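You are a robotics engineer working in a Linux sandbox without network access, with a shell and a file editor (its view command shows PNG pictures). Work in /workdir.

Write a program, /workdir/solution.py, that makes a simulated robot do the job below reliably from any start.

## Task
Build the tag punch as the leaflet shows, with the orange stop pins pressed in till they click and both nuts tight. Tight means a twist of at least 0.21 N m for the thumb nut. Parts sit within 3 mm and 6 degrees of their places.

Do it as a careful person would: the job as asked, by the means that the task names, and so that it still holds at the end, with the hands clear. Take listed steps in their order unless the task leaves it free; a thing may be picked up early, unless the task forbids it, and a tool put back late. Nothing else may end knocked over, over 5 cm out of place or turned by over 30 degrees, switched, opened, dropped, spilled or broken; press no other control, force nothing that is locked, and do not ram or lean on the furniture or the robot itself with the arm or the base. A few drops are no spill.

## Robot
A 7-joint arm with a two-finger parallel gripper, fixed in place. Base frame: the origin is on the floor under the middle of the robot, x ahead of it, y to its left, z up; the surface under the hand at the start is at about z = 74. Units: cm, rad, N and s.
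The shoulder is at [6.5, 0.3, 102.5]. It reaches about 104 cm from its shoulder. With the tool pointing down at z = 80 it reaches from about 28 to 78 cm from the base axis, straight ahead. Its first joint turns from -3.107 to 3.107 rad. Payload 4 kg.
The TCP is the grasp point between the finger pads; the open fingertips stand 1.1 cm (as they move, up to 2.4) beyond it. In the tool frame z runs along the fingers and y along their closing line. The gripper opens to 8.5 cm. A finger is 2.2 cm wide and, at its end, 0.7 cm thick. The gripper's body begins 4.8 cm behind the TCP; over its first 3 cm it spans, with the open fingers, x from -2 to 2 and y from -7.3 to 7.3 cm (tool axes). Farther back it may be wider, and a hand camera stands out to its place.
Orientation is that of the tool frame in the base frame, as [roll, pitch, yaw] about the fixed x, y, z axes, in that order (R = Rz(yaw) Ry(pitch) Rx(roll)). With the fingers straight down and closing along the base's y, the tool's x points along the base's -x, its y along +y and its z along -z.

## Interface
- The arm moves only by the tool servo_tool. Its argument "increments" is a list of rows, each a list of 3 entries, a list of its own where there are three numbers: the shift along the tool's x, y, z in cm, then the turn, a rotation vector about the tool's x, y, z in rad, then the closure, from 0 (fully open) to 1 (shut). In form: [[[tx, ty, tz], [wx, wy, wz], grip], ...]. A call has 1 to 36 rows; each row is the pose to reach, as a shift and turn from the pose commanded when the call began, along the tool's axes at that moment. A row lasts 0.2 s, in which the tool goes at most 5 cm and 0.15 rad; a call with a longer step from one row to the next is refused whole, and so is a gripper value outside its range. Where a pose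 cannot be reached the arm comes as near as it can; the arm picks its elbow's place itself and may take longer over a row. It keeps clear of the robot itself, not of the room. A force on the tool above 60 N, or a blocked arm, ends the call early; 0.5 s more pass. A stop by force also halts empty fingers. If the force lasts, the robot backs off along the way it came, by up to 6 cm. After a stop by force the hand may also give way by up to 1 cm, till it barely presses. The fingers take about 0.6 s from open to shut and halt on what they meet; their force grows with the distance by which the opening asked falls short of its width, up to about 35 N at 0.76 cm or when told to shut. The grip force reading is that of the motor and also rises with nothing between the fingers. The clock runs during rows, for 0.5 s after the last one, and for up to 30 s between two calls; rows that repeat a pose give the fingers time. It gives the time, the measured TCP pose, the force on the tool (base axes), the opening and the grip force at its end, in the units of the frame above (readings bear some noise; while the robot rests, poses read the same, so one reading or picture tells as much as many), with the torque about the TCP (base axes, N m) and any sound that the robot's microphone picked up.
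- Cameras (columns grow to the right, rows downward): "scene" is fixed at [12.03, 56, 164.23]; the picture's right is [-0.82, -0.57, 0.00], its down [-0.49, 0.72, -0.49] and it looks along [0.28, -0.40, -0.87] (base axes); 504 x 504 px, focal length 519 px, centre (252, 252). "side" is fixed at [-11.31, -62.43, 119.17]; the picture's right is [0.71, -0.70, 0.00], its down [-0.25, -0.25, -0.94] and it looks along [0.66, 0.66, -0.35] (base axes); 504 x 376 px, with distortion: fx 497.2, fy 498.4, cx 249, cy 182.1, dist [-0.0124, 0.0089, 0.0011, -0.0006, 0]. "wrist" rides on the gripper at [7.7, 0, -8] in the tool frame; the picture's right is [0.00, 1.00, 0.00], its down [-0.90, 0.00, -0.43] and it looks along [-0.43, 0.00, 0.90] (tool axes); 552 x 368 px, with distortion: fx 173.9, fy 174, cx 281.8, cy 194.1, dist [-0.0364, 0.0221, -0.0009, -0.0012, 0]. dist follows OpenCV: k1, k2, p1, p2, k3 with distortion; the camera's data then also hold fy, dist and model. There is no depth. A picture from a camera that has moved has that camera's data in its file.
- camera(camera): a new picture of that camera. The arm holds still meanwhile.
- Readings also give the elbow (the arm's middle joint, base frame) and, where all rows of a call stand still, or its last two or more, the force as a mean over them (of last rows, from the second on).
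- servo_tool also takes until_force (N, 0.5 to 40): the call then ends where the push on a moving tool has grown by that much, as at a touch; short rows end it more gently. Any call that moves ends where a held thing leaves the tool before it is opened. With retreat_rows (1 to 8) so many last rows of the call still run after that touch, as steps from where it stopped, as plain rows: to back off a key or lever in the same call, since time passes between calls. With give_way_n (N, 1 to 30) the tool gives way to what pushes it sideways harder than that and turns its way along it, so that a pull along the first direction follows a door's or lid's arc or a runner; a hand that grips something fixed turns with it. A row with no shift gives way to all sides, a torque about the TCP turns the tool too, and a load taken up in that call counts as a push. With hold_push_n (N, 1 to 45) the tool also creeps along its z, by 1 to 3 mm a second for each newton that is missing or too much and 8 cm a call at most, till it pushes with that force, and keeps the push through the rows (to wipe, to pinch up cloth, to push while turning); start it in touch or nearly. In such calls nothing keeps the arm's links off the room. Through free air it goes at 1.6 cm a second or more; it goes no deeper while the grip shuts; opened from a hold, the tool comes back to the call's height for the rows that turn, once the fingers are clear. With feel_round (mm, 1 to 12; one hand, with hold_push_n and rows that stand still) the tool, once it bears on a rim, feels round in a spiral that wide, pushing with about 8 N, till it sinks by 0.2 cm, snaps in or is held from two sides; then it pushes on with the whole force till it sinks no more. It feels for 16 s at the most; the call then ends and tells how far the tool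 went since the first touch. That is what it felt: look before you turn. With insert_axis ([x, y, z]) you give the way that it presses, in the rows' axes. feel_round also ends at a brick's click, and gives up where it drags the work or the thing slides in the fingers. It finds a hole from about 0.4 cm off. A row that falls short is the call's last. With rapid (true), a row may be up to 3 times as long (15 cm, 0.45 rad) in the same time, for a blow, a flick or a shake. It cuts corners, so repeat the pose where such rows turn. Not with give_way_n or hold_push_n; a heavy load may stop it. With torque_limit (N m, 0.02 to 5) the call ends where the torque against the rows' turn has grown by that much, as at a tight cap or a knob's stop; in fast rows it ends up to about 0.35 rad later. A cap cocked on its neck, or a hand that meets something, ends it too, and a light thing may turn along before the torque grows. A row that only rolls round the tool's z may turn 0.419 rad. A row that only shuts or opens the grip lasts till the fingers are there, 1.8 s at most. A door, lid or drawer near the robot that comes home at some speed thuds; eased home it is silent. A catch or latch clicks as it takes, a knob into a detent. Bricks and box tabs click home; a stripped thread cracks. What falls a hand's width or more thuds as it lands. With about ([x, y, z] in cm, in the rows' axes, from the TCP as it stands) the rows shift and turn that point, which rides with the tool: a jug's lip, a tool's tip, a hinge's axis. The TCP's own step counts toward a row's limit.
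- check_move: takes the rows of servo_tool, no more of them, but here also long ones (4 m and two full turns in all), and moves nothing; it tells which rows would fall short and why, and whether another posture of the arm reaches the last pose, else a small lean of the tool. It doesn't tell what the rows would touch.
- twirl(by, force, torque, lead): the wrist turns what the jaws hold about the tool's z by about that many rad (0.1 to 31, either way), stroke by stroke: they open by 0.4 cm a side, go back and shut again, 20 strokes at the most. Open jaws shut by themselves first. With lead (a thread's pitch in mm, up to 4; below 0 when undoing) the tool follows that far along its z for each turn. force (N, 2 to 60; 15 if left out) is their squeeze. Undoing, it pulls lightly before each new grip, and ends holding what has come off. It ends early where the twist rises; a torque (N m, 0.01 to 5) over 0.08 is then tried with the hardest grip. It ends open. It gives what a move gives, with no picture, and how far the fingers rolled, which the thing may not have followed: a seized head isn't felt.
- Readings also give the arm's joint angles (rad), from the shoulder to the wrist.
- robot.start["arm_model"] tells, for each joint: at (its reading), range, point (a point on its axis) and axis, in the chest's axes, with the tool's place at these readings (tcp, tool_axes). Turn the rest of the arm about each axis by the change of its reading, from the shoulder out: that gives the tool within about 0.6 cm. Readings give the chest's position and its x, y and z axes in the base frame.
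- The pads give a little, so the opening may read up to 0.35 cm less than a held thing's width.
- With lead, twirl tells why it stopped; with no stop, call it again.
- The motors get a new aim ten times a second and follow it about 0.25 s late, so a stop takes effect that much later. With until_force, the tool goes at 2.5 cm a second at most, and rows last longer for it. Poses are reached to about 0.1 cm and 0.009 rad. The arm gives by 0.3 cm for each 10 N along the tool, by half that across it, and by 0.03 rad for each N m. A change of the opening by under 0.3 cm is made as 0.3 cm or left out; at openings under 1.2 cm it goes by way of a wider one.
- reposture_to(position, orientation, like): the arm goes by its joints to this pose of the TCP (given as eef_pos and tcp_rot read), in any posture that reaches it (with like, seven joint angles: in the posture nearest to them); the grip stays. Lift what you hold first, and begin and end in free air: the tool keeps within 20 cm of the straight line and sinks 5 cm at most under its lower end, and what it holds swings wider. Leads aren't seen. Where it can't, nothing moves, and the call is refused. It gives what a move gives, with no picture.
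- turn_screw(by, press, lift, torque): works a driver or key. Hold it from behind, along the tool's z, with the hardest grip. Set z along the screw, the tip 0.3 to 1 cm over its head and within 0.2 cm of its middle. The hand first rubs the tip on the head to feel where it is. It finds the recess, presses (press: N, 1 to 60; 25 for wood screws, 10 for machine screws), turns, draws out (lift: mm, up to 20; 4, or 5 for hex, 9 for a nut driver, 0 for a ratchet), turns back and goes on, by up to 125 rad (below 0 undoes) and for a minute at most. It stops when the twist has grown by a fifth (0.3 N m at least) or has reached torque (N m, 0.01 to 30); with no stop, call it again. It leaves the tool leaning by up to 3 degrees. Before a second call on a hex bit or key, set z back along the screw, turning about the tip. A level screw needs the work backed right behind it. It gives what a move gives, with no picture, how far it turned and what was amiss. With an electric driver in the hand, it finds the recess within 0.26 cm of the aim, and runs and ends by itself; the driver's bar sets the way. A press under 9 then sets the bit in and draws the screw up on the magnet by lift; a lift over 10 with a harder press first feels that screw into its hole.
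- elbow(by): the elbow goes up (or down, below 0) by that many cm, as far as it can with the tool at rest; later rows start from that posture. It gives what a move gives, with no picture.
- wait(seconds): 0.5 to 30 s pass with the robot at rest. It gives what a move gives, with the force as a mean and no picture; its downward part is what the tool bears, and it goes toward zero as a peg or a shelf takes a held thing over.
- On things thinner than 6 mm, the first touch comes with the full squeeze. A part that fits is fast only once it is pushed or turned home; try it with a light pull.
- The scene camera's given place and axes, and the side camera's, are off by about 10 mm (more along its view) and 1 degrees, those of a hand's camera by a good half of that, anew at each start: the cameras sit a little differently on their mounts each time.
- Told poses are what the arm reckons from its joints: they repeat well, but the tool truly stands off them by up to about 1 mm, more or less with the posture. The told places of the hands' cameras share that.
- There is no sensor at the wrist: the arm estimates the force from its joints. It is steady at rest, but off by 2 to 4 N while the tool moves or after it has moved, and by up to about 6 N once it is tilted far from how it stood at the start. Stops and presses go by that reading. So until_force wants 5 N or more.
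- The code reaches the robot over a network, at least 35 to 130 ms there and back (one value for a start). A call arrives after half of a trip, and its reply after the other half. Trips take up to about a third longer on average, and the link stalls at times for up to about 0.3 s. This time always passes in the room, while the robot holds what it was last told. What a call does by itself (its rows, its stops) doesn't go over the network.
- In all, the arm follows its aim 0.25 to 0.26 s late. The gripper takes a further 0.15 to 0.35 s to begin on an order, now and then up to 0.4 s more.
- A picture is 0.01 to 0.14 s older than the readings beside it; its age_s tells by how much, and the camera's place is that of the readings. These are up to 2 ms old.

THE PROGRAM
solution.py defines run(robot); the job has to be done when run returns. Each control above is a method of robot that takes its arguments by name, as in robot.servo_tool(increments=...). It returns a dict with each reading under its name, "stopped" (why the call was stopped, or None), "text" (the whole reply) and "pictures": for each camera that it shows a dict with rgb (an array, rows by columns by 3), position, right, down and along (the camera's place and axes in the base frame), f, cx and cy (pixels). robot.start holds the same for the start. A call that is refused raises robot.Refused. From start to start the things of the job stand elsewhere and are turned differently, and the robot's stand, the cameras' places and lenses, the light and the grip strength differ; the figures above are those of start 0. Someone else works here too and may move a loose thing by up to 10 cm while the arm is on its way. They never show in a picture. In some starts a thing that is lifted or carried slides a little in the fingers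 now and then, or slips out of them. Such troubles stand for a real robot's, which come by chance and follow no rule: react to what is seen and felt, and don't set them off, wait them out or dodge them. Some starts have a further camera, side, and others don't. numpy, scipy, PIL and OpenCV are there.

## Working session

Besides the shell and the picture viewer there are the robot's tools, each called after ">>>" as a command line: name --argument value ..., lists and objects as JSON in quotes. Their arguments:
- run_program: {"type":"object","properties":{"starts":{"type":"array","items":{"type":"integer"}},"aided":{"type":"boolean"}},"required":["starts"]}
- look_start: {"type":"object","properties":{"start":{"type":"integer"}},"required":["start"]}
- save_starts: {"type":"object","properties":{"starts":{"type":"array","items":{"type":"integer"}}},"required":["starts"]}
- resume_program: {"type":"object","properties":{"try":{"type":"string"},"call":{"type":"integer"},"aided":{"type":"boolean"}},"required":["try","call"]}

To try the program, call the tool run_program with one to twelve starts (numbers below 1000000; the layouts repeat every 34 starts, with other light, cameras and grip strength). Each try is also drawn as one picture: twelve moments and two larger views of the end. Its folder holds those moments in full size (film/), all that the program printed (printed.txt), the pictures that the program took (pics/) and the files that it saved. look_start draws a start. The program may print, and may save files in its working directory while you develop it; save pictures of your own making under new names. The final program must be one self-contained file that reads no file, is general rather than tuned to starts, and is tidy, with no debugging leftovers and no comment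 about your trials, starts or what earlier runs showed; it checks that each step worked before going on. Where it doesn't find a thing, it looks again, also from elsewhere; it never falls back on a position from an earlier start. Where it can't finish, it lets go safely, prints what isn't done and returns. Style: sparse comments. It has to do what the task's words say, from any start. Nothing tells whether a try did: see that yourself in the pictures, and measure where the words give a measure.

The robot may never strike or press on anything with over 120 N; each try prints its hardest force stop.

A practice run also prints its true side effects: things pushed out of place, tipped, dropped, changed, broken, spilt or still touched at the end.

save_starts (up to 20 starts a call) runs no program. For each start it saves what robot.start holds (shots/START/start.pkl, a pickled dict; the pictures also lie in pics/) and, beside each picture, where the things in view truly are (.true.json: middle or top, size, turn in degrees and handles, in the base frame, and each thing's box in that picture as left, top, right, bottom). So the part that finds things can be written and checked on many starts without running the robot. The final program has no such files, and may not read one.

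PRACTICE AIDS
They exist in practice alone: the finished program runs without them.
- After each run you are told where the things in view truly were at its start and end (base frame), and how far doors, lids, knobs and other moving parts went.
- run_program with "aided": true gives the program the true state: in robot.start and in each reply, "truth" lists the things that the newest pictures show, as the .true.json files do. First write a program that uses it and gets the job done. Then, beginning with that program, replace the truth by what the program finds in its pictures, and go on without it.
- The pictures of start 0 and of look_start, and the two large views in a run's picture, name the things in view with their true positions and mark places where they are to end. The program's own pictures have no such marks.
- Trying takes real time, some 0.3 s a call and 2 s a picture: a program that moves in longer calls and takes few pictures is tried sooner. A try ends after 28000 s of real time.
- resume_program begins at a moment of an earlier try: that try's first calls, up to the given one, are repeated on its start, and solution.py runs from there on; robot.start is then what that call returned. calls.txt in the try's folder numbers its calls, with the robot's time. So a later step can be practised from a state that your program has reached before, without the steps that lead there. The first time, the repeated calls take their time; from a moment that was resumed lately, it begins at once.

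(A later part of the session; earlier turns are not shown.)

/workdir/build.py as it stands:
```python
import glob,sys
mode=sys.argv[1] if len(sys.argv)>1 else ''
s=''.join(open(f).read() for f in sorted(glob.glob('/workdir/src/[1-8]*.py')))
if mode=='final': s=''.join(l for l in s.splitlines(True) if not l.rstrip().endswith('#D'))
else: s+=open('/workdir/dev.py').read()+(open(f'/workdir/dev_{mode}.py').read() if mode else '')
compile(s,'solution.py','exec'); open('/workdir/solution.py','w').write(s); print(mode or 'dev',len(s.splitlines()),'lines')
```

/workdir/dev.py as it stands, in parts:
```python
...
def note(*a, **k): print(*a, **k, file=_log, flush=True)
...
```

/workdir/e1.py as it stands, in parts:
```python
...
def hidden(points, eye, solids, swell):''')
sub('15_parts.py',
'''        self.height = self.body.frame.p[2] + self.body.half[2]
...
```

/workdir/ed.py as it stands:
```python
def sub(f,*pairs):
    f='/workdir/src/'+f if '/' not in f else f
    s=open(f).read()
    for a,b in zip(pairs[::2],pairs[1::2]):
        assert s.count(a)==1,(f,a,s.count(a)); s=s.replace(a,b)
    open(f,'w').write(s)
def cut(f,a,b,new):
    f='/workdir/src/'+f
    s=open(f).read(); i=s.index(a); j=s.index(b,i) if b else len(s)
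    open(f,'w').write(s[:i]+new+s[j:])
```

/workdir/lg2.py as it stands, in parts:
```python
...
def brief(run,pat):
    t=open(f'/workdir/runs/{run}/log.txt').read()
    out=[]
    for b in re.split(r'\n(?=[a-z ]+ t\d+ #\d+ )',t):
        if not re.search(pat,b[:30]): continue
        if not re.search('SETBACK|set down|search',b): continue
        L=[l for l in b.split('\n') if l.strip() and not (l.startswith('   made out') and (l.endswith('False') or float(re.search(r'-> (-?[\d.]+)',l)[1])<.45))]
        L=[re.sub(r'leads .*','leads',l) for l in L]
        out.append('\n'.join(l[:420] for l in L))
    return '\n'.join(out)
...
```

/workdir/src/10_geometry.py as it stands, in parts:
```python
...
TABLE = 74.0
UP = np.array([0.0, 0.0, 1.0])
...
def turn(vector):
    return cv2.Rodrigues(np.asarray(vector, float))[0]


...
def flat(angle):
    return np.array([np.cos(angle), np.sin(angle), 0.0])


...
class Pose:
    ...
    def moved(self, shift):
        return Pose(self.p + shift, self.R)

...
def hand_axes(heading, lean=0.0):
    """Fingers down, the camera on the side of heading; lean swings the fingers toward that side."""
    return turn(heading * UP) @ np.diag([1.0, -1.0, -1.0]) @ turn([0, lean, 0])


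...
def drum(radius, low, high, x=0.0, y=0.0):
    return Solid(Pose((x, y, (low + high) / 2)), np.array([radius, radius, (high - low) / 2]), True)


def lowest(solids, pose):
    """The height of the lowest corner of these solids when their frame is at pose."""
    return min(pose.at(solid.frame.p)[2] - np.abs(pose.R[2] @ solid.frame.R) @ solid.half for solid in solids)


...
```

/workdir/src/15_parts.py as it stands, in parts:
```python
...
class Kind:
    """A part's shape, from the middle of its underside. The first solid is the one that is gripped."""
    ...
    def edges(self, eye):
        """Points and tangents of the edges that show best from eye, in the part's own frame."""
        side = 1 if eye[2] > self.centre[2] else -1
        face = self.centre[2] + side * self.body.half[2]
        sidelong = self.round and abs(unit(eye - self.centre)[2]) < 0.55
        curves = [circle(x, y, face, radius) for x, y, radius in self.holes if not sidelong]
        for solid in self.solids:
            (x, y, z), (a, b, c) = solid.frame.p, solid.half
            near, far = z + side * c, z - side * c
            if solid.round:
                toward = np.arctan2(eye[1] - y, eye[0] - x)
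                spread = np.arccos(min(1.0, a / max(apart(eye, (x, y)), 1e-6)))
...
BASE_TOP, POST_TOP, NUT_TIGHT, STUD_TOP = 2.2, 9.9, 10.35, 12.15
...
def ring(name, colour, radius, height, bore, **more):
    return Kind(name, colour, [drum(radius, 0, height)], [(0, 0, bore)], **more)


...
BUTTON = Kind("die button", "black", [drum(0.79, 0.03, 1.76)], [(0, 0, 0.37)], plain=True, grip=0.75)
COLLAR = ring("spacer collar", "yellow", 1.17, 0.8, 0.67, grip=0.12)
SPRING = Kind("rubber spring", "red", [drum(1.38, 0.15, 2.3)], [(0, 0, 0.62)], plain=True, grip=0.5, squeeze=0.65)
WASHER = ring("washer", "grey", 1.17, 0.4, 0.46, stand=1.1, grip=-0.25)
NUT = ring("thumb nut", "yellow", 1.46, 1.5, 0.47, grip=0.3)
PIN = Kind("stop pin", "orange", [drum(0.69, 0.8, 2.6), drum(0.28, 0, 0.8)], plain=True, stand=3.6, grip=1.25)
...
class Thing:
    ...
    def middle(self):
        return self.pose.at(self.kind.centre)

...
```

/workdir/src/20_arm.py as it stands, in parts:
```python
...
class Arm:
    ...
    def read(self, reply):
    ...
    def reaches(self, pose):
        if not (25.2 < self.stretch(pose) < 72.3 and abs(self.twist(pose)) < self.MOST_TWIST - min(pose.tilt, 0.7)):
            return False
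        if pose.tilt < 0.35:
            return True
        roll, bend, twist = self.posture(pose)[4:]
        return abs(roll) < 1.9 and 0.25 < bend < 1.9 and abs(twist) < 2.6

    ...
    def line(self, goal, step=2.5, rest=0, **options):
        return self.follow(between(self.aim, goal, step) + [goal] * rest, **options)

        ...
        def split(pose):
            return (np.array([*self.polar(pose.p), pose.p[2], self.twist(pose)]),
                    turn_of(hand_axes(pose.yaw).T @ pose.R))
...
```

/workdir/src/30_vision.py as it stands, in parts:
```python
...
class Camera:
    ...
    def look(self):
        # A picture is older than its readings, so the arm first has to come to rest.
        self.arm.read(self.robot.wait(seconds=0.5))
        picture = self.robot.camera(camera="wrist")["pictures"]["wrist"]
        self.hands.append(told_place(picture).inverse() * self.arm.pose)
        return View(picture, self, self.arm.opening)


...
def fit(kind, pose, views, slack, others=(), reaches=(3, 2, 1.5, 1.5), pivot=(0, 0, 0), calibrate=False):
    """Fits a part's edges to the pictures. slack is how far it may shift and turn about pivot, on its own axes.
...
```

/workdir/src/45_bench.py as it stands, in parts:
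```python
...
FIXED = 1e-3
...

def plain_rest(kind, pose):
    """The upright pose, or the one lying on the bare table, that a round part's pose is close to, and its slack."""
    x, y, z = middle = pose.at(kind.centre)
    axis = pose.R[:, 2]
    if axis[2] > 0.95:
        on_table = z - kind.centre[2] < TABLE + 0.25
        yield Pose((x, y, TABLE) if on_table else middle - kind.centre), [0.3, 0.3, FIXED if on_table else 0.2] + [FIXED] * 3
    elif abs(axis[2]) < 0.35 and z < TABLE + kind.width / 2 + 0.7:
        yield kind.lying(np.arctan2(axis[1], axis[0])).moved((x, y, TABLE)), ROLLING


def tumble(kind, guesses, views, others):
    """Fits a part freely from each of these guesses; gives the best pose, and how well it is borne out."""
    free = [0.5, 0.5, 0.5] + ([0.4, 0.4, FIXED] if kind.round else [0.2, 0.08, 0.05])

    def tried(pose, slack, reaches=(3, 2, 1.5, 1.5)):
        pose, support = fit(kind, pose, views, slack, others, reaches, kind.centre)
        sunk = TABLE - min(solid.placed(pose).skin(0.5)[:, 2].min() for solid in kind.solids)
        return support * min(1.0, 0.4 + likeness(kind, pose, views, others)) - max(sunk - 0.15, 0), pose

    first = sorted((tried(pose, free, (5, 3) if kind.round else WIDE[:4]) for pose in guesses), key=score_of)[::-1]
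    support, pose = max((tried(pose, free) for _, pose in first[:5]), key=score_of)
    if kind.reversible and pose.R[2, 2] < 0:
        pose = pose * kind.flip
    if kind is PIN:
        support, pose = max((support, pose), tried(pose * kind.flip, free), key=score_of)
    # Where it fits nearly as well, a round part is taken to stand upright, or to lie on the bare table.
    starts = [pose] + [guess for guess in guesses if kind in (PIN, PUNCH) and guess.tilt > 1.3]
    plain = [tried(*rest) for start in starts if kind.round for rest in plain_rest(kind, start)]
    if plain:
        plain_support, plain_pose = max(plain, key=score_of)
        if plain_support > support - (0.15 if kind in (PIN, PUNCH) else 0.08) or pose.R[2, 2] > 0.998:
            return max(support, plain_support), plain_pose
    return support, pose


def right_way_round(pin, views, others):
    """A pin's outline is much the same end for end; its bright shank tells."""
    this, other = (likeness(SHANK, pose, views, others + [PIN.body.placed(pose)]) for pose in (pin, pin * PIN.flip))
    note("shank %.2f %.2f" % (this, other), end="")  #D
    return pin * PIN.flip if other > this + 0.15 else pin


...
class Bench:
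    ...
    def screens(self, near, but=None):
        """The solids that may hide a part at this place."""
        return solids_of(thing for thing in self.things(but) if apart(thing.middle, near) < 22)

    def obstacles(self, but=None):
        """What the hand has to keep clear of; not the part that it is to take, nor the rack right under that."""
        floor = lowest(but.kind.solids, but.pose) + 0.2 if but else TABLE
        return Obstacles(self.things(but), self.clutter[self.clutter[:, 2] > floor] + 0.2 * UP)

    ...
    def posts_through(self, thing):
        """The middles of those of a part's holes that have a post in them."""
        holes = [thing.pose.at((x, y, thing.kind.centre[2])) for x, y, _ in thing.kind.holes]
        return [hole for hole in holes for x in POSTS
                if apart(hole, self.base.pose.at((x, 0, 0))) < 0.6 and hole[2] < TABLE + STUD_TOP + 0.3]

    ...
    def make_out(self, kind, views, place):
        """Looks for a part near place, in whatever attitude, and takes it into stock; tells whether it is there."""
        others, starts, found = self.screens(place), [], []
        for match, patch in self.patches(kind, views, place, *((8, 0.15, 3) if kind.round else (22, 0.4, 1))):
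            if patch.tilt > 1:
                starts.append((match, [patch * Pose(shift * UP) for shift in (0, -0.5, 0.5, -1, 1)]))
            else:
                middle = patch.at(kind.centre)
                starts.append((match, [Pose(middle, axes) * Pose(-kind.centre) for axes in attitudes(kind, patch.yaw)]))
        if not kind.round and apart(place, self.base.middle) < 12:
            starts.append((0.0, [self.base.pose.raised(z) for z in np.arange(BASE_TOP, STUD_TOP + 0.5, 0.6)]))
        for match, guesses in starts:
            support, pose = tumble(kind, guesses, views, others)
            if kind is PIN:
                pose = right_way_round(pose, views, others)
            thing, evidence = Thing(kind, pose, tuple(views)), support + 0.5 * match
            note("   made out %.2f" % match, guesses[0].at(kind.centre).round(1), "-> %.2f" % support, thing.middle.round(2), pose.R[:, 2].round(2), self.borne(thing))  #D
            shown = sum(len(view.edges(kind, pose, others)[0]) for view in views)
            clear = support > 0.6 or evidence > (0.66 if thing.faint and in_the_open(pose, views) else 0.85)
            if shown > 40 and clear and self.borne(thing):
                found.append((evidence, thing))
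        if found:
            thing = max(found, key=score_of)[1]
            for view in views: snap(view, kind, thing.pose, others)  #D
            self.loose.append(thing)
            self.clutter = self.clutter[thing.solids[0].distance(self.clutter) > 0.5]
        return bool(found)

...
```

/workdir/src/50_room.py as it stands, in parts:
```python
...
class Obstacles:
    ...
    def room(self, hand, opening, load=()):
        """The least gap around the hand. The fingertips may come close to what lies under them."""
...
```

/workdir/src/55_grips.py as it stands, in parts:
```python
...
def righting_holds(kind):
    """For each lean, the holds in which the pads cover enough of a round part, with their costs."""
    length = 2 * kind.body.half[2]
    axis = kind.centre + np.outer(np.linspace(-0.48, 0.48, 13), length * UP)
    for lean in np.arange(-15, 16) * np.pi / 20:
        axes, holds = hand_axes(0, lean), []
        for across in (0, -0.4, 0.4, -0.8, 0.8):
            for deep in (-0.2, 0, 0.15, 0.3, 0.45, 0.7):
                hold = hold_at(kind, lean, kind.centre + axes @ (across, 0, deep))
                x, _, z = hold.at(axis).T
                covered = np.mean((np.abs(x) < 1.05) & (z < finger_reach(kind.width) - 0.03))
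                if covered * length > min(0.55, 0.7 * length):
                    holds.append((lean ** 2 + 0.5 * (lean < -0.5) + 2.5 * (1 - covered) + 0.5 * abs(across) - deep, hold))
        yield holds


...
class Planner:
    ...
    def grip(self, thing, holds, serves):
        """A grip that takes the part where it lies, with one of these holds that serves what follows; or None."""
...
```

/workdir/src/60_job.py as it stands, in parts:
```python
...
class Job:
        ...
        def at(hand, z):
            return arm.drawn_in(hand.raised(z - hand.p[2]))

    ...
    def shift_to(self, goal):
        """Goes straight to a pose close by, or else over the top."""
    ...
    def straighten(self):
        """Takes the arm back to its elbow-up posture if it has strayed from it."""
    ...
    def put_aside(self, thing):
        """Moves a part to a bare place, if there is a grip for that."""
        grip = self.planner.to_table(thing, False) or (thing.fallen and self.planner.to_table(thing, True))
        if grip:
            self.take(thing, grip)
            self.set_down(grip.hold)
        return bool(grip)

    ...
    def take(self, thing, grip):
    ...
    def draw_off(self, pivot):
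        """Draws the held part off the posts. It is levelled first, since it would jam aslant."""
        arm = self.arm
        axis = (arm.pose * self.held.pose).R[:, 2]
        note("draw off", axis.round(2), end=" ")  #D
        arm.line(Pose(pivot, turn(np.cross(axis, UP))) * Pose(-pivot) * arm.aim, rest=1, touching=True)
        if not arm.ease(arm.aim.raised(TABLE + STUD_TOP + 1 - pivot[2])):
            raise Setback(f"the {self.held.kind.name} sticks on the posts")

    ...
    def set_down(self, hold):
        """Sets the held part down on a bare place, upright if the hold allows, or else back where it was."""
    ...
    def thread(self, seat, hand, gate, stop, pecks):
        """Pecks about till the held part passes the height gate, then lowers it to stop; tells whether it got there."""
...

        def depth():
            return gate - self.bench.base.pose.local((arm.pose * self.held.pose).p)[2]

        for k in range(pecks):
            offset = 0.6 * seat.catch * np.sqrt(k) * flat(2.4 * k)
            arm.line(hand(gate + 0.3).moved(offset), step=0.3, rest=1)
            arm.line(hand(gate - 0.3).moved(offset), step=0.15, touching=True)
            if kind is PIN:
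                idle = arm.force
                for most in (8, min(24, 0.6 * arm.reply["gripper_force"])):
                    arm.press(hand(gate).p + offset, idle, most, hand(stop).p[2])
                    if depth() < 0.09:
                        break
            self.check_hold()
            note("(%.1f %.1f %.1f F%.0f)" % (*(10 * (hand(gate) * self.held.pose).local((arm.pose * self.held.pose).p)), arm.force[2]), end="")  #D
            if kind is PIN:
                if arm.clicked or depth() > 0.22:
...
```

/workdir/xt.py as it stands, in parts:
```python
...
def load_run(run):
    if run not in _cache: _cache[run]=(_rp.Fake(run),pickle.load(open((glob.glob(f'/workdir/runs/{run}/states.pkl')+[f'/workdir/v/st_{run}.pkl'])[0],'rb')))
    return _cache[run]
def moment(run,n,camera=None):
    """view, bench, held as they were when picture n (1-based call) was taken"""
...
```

View /workdir/v/o1.png

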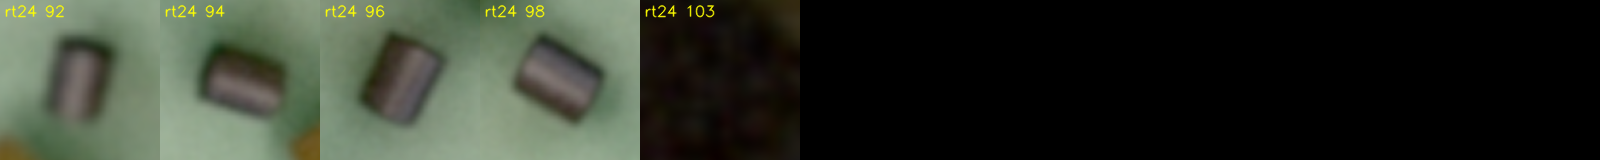

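```bash
cd /workdir; ls v | head -80; ls pics | head; ls runs | head -30
```

```text
a.png
a.txt
b.png
b.txt
bench1.pkl
bench10.pkl
bench11.pkl
bench12.pkl
bench14.pkl
bench15.pkl
bench17.pkl
bench20.pkl
bench21.pkl
bench22.pkl
bench24.pkl
bench27.pkl
bench28.pkl
bench29.pkl
bench3.pkl
bench30.pkl
bench31.pkl
bench32.pkl
bench33.pkl
bench5.pkl
bench7.pkl
bench8.pkl
bench9.pkl
benchp11.pkl
benchp25.pkl
benchp41.pkl
benchp43.pkl
benchp44.pkl
benchp45.pkl
c.png
colours.pkl
drops.pkl
ev_020_start1.pkl
ev_020_start3.pkl
lay.png
leaf.png
m0.png
m1.png
m2.png
m3.png
o.png
o1.png
os.png
ow.png
p.png
rp.txt
s0_scene.png
s0_side.png
s0_wrist.png
s1_scene.png
s1_side.png
s1_wrist.png
seat.pkl
st_021_start1.pkl
st_021_start11.pkl
st_021_start12.pkl
st_021_start14.pkl
st_021_start3.pkl
st_021_start5.pkl
st_021_start7.pkl
st_021_start9.pkl
st_022_start15.pkl
st_022_start17.pkl
st_022_start20.pkl
t74.txt
002_start1
004_start0
005_start0
006_start0
007_start0
008_start0
009_start0
010_start0
011_start0
012_start0
013_start0
014_start0
015_start0
016_start0
017_start0
018_start0
019_start1
019_start10
019_start13
019_start16
019_start2
019_start3
019_start4
019_start5
019_start6
019_start8
020_start1
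020_start3
021_start1
021_start11
```

```bash
cd /workdir; cat > t85.py <<'E'
from xt import *
run='040_start110'
V=[moment(run,n)[0] for n in (899,902,905,908,912,915,919)]
def circ(r,z):
    k=Kind('c','yellow',[drum(r,z-.01,z)])
    return k
for name,rs,zs in (('outer',np.arange(1.40,1.56,.03),(1.1,)),('hub',np.arange(.95,1.25,.04),(1.5,)),('bore',np.arange(.38,.55,.03),(1.5,))):
    for r in rs:
        for z in zs:
            p,s=fit(circ(r,z),Pose((22.05,55.2,74)),V,[.1,.1,.3,1e-3,1e-3,1e-3],(),(2,1.5,1.5,1))
            print(name,'%.2f'%r,'%.2f'%s,p.p[:2].round(2),'z %.2f'%(p.p[2]-74+z))
V=[moment(run,n)[0] for n in (840,843,847)]
for name,rs,zs in (('outer',np.arange(1.40,1.56,.03),(1.5,)),('bore',np.arange(.38,.55,.03),(1.5,))):
    for r in rs:
        for z in zs:
            p,s=fit(circ(r,z),Pose((17.7,56.75,74)),V,[.1,.1,.3,1e-3,1e-3,1e-3],(),(2,1.5,1.5,1))
            print(name,'%.2f'%r,'%.2f'%s,p.p[:2].round(2),'z %.2f'%(p.p[2]-74+z))
E
python3 t85.py
```

```text
outer 1.40 0.66 [22.07 55.17] z 1.31
outer 1.43 0.73 [22.06 55.17] z 1.25
outer 1.46 0.83 [22.05 55.14] z 1.17
outer 1.49 0.94 [22.04 55.13] z 1.10
outer 1.52 0.82 [22.05 55.13] z 1.11
outer 1.55 0.60 [22.05 55.09] z 1.04
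hub 0.95 0.33 [22.07 55.15] z 1.35
hub 0.99 0.44 [22.05 55.12] z 1.37
hub 1.03 0.47 [22.06 55.12] z 1.46
hub 1.07 0.46 [22.04 55.12] z 1.56
hub 1.11 0.34 [22.08 55.25] z 1.82
hub 1.15 0.38 [22.08 55.18] z 1.81
hub 1.19 0.41 [22.08 55.16] z 1.77
hub 1.23 0.39 [22.08 55.17] z 1.71
bore 0.38 0.55 [22.01 55.19] z 1.48
bore 0.41 0.81 [22.02 55.15] z 1.51
bore 0.44 0.97 [22.05 55.14] z 1.51
bore 0.47 0.94 [22.05 55.14] z 1.51
bore 0.50 0.67 [22.04 55.09] z 1.40
bore 0.53 0.41 [22.04 55.23] z 1.51
outer 1.40 0.71 [17.77 56.88] z 1.71
outer 1.43 0.87 [17.75 56.8 ] z 1.58
outer 1.46 0.93 [17.73 56.75] z 1.49
outer 1.49 0.93 [17.7  56.69] z 1.38
outer 1.52 0.78 [17.66 56.64] z 1.31
outer 1.55 0.66 [17.63 56.6 ] z 1.24
bore 0.38 0.45 [17.66 56.77] z 1.62
bore 0.41 0.57 [17.69 56.81] z 1.64
bore 0.44 0.76 [17.74 56.83] z 1.66
bore 0.47 1.00 [17.73 56.77] z 1.53
bore 0.50 1.00 [17.73 56.72] z 1.48
bore 0.53 0.68 [17.69 56.62] z 1.34
```

View /workdir/v/leaf.png

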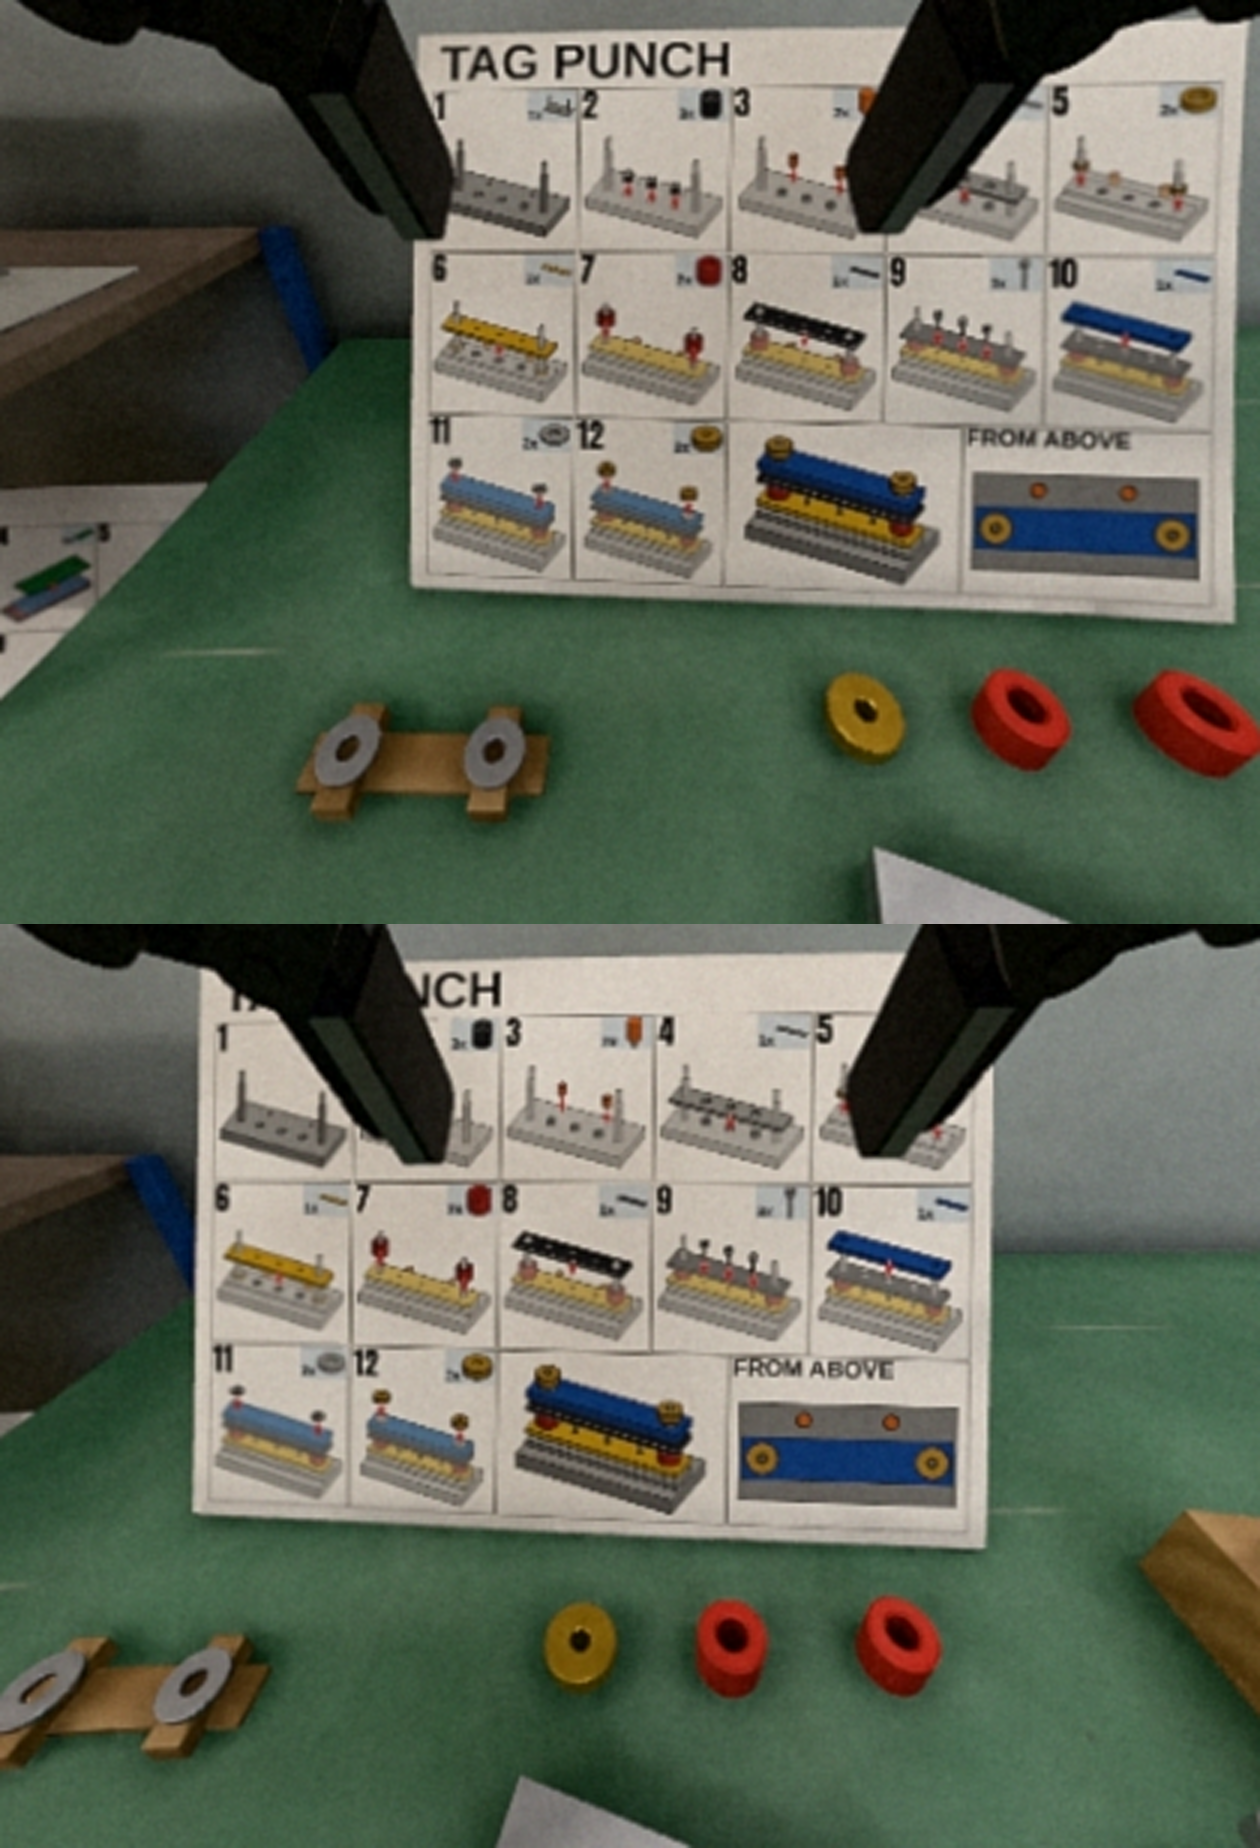

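```bash
cd /workdir; python3 - <<'E'
from ed import *
sub('15_parts.py','NUT = ring("thumb nut", "yellow", 1.46, 1.5, 0.47, grip=0.3)','NUT = Kind("thumb nut", "yellow", [drum(1.47, 0.4, 1.5), drum(1.05, 0, 0.4)], [(0, 0, 0.47)], grip=0.3)',
'face = self.centre[2] + side * self.body.half[2]','face = self.height if side > 0 else lowest(self.solids, Pose())')
cut('45_bench.py','def plain_rest(kind, pose):','    elif abs(axis[2]) < 0.35','''def plain_rest(kind, pose):
    """The pose on end, or the one lying on the bare table, that a round part's pose is close to, and its slack."""
    x, y, z = pose.at(kind.centre)
    axis = pose.R[:, 2]
    if abs(axis[2]) > 0.95:
        rest = Pose() if axis[2] > 0 else Pose(kind.height * UP, kind.flip.R)
        z -= rest.at(kind.centre)[2]
        on_table = z < TABLE + 0.25
        yield rest.moved((x, y, TABLE if on_table else z)), [0.3, 0.3, FIXED if on_table else 0.2] + [FIXED] * 3
''')
sub('45_bench.py','''    if kind is PIN:
        support, pose = max(''','''    if kind in (PIN, NUT):
        support, pose = max(''','or pose.R[2, 2] > 0.998:','or abs(pose.R[2, 2]) > 0.998:',
'is taken to stand upright, or','is taken to stand on end, or')
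sub('60_job.py','''        arm.line(Pose(pivot, turn(np.cross(axis, UP))) *''','''        arm.line(Pose(pivot, turn(np.cross(axis, UP) * np.sign(axis[2]))) *''')
E
cat > t86.py <<'E'
from xt import *
import xt,re
xt.note=lambda *a,**k:None
run='040_start110'; f,st=load_run(run); ns=sorted(st)
log=open(f'runs/{run}/log.txt').read(); log=log[log.index('thumb nut t'):]
for m in list(re.finditer(r'search at \[([^\]]*)\] #(\d+)',log))[:int(sys.argv[1])]:
    place=np.array(m[1].split(),float); q=[n for n in ns if n>int(m[2])][:4]
    V=[moment(run,n)[0] for n in q]; b=moment(run,q[0])[1]
    for v in V: v.camera=V[0].camera
    if b.make_out(NUT,V,place):
        t=b.loose[-1]; o=b.screens(t.middle,t)
        up=Pose(t.middle-NUT.centre); dn=Pose(t.middle-NUT.centre)*NUT.flip
        print(q,t.middle.round(2),t.pose.R[:,2].round(2),*['%.2f'%fit(NUT,p,V,[.3,.3,.3,1e-3,1e-3,1e-3],o,pivot=NUT.centre)[1] for p in (up,dn)])
    else: print(q,'none')
E
python3 t86.py 9
```

```text
[899, 902, 905, 908] [22.04 55.13 74.55] [ 0.  0. -1.] 0.75 0.76
[983, 986, 989, 992] [44.54 42.63 85.05] [0.07 0.07 0.99] 0.59 0.58
[1068, 1071, 1074, 1077] [44.56 42.63 85.02] [-0.  0.  1.] 0.62 0.58
[1153, 1156, 1159, 1162] [44.49 42.59 84.99] [0. 0. 1.] 0.54 0.51
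[1239, 1242, 1245, 1248] [44.55 42.61 84.98] [0. 0. 1.] 0.61 0.61
[1328, 1331, 1334, 1337] [44.53 42.61 84.99] [-0. -0.  1.] 0.61 0.59
[1413, 1416, 1419, 1422] [44.55 42.65 85.02] [0.05 0.08 1.  ] 0.57 0.56
[1499, 1502, 1505, 1508] [44.57 42.65 84.97] [0. 0. 1.] 0.61 0.56
[1571, 1574, 1577, 1580] [44.46 42.61 85.01] [-0.  0.  1.] 0.60 0.55
```

```bash
cd /workdir; python3 - <<'E'
from ed import *
sub('45_bench.py','''                pose = right_way_round(pose, views, others)
''','''                pose = right_way_round(pose, views, others)
            # Only upside down does a nut slide past the start of its thread.
            if kind is NUT and pose.R[2, 2] > 0 and pose.p[2] < TABLE + NUT_TIGHT + 0.2 and self.posts_through(Thing(kind, pose)):
                pose = pose * kind.flip
''')
sub('55_grips.py','np.arange(-15, 16) * np.pi / 20','np.arange(-17, 18) * np.pi / 20')
E
cat > dev_nut.py <<'E'

Job.tighten = lambda s: None
_recover = Job.recover; _done = []
def _recover2(job):
    _recover(job)
    if _done: return
    _done.append(1); b, arm, pl = job.bench, job.arm, job.planner
    def lay(thing):
        way = pl.way_down; pl.way_down = lambda kind, hold, near, lying=False: way(kind, hold, near, True) if lying else None
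        try:
            job.straighten(); grip = pl.grip(thing, righting_holds(thing.kind), lambda hold: way(thing.kind, hold, thing.middle, True))
            if not grip: return None
            note('\nLAY', thing.kind.name, end=' '); job.take(thing, grip); job.set_down(grip.hold)
        finally: del pl.way_down
        return b.loose[-1] if b.loose[-1].fallen else None
    for kind in EXTRA:
        for t in [t for t in b.loose if t.kind is kind]:
            t = lay(t)
            if t:
                a = np.arctan2(*t.pose.R[1::-1, 2])
                for h in (a, a + np.pi):
                    hand = Pose(t.middle + 4 * UP + 6 * flat(h), hand_axes(h))
                    if arm.reaches(hand) and b.obstacles().room(hand, 8.5) > .5:
                        job.shift_to(hand); v = job.camera.look(); note('END', kind.name, v.n, t.middle.round(2).tolist())
                break
    for t in [t for t in b.loose if t.kind is NUT]:
        t = lay(t)
        if t:
            note('FLIP', t.pose.R[:, 2].round(2), end=' '); t.pose = t.pose * NUT.flip; t.views = ()
            refit = b.refit; b.refit = lambda *a: True
            try: job.straighten(); ok = job.put_aside(t)
            finally: del b.refit
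            note('FLIPPED', ok)
Job.recover = _recover2
EXTRA = (BUTTON, SPRING, COLLAR)
E
python3 build.py nut
```

```text
nut 2026 lines
```

```bash
cd /workdir && cat dev_nut.py && cat build.py && wc -l src/* solution.py && ls runs | tail -5
```

```text
Job.tighten = lambda s: None
_recover = Job.recover; _done = []
def _recover2(job):
    _recover(job)
    if _done: return
    _done.append(1); b, arm, pl = job.bench, job.arm, job.planner
    def lay(thing):
        way = pl.way_down; pl.way_down = lambda kind, hold, near, lying=False: way(kind, hold, near, True) if lying else None
        try:
            job.straighten(); grip = pl.grip(thing, righting_holds(thing.kind), lambda hold: way(thing.kind, hold, thing.middle, True))
            if not grip: return None
            note('\nLAY', thing.kind.name, end=' '); job.take(thing, grip); job.set_down(grip.hold)
        finally: del pl.way_down
        return b.loose[-1] if b.loose[-1].fallen else None
    for kind in EXTRA:
        for t in [t for t in b.loose if t.kind is kind]:
            t = lay(t)
            if t:
                a = np.arctan2(*t.pose.R[1::-1, 2])
                for h in (a, a + np.pi):
                    hand = Pose(t.middle + 4 * UP + 6 * flat(h), hand_axes(h))
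                    if arm.reaches(hand) and b.obstacles().room(hand, 8.5) > .5:
                        job.shift_to(hand); v = job.camera.look(); note('END', kind.name, v.n, t.middle.round(2).tolist())
                break
    for t in [t for t in b.loose if t.kind is NUT]:
        t = lay(t)
        if t:
            note('FLIP', t.pose.R[:, 2].round(2), end=' '); t.pose = t.pose * NUT.flip; t.views = ()
            refit = b.refit; b.refit = lambda *a: True
            try: job.straighten(); ok = job.put_aside(t)
            finally: del b.refit
            note('FLIPPED', ok)
Job.recover = _recover2
EXTRA = (BUTTON, SPRING, COLLAR)
import glob,sys
mode=sys.argv[1] if len(sys.argv)>1 else ''
s=''.join(open(f).read() for f in sorted(glob.glob('/workdir/src/[1-8]*.py')))
if mode=='final': s=''.join(l for l in s.splitlines(True) if not l.rstrip().endswith('#D'))
else: s+=open('/workdir/dev.py').read()+(open(f'/workdir/dev_{mode}.py').read() if mode else '')
compile(s,'solution.py','exec'); open('/workdir/solution.py','w').write(s); print(mode or 'dev',len(s.splitlines()),'lines')
   189 src/10_geometry.py
   174 src/15_parts.py
   166 src/20_arm.py
   176 src/30_vision.py
   158 src/40_plan.py
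   317 src/45_bench.py
    32 src/50_room.py
   189 src/55_grips.py
   531 src/60_job.py
  2026 solution.py
  3958 total
040_start108
040_start109
040_start110
040_start111
040_start112
```

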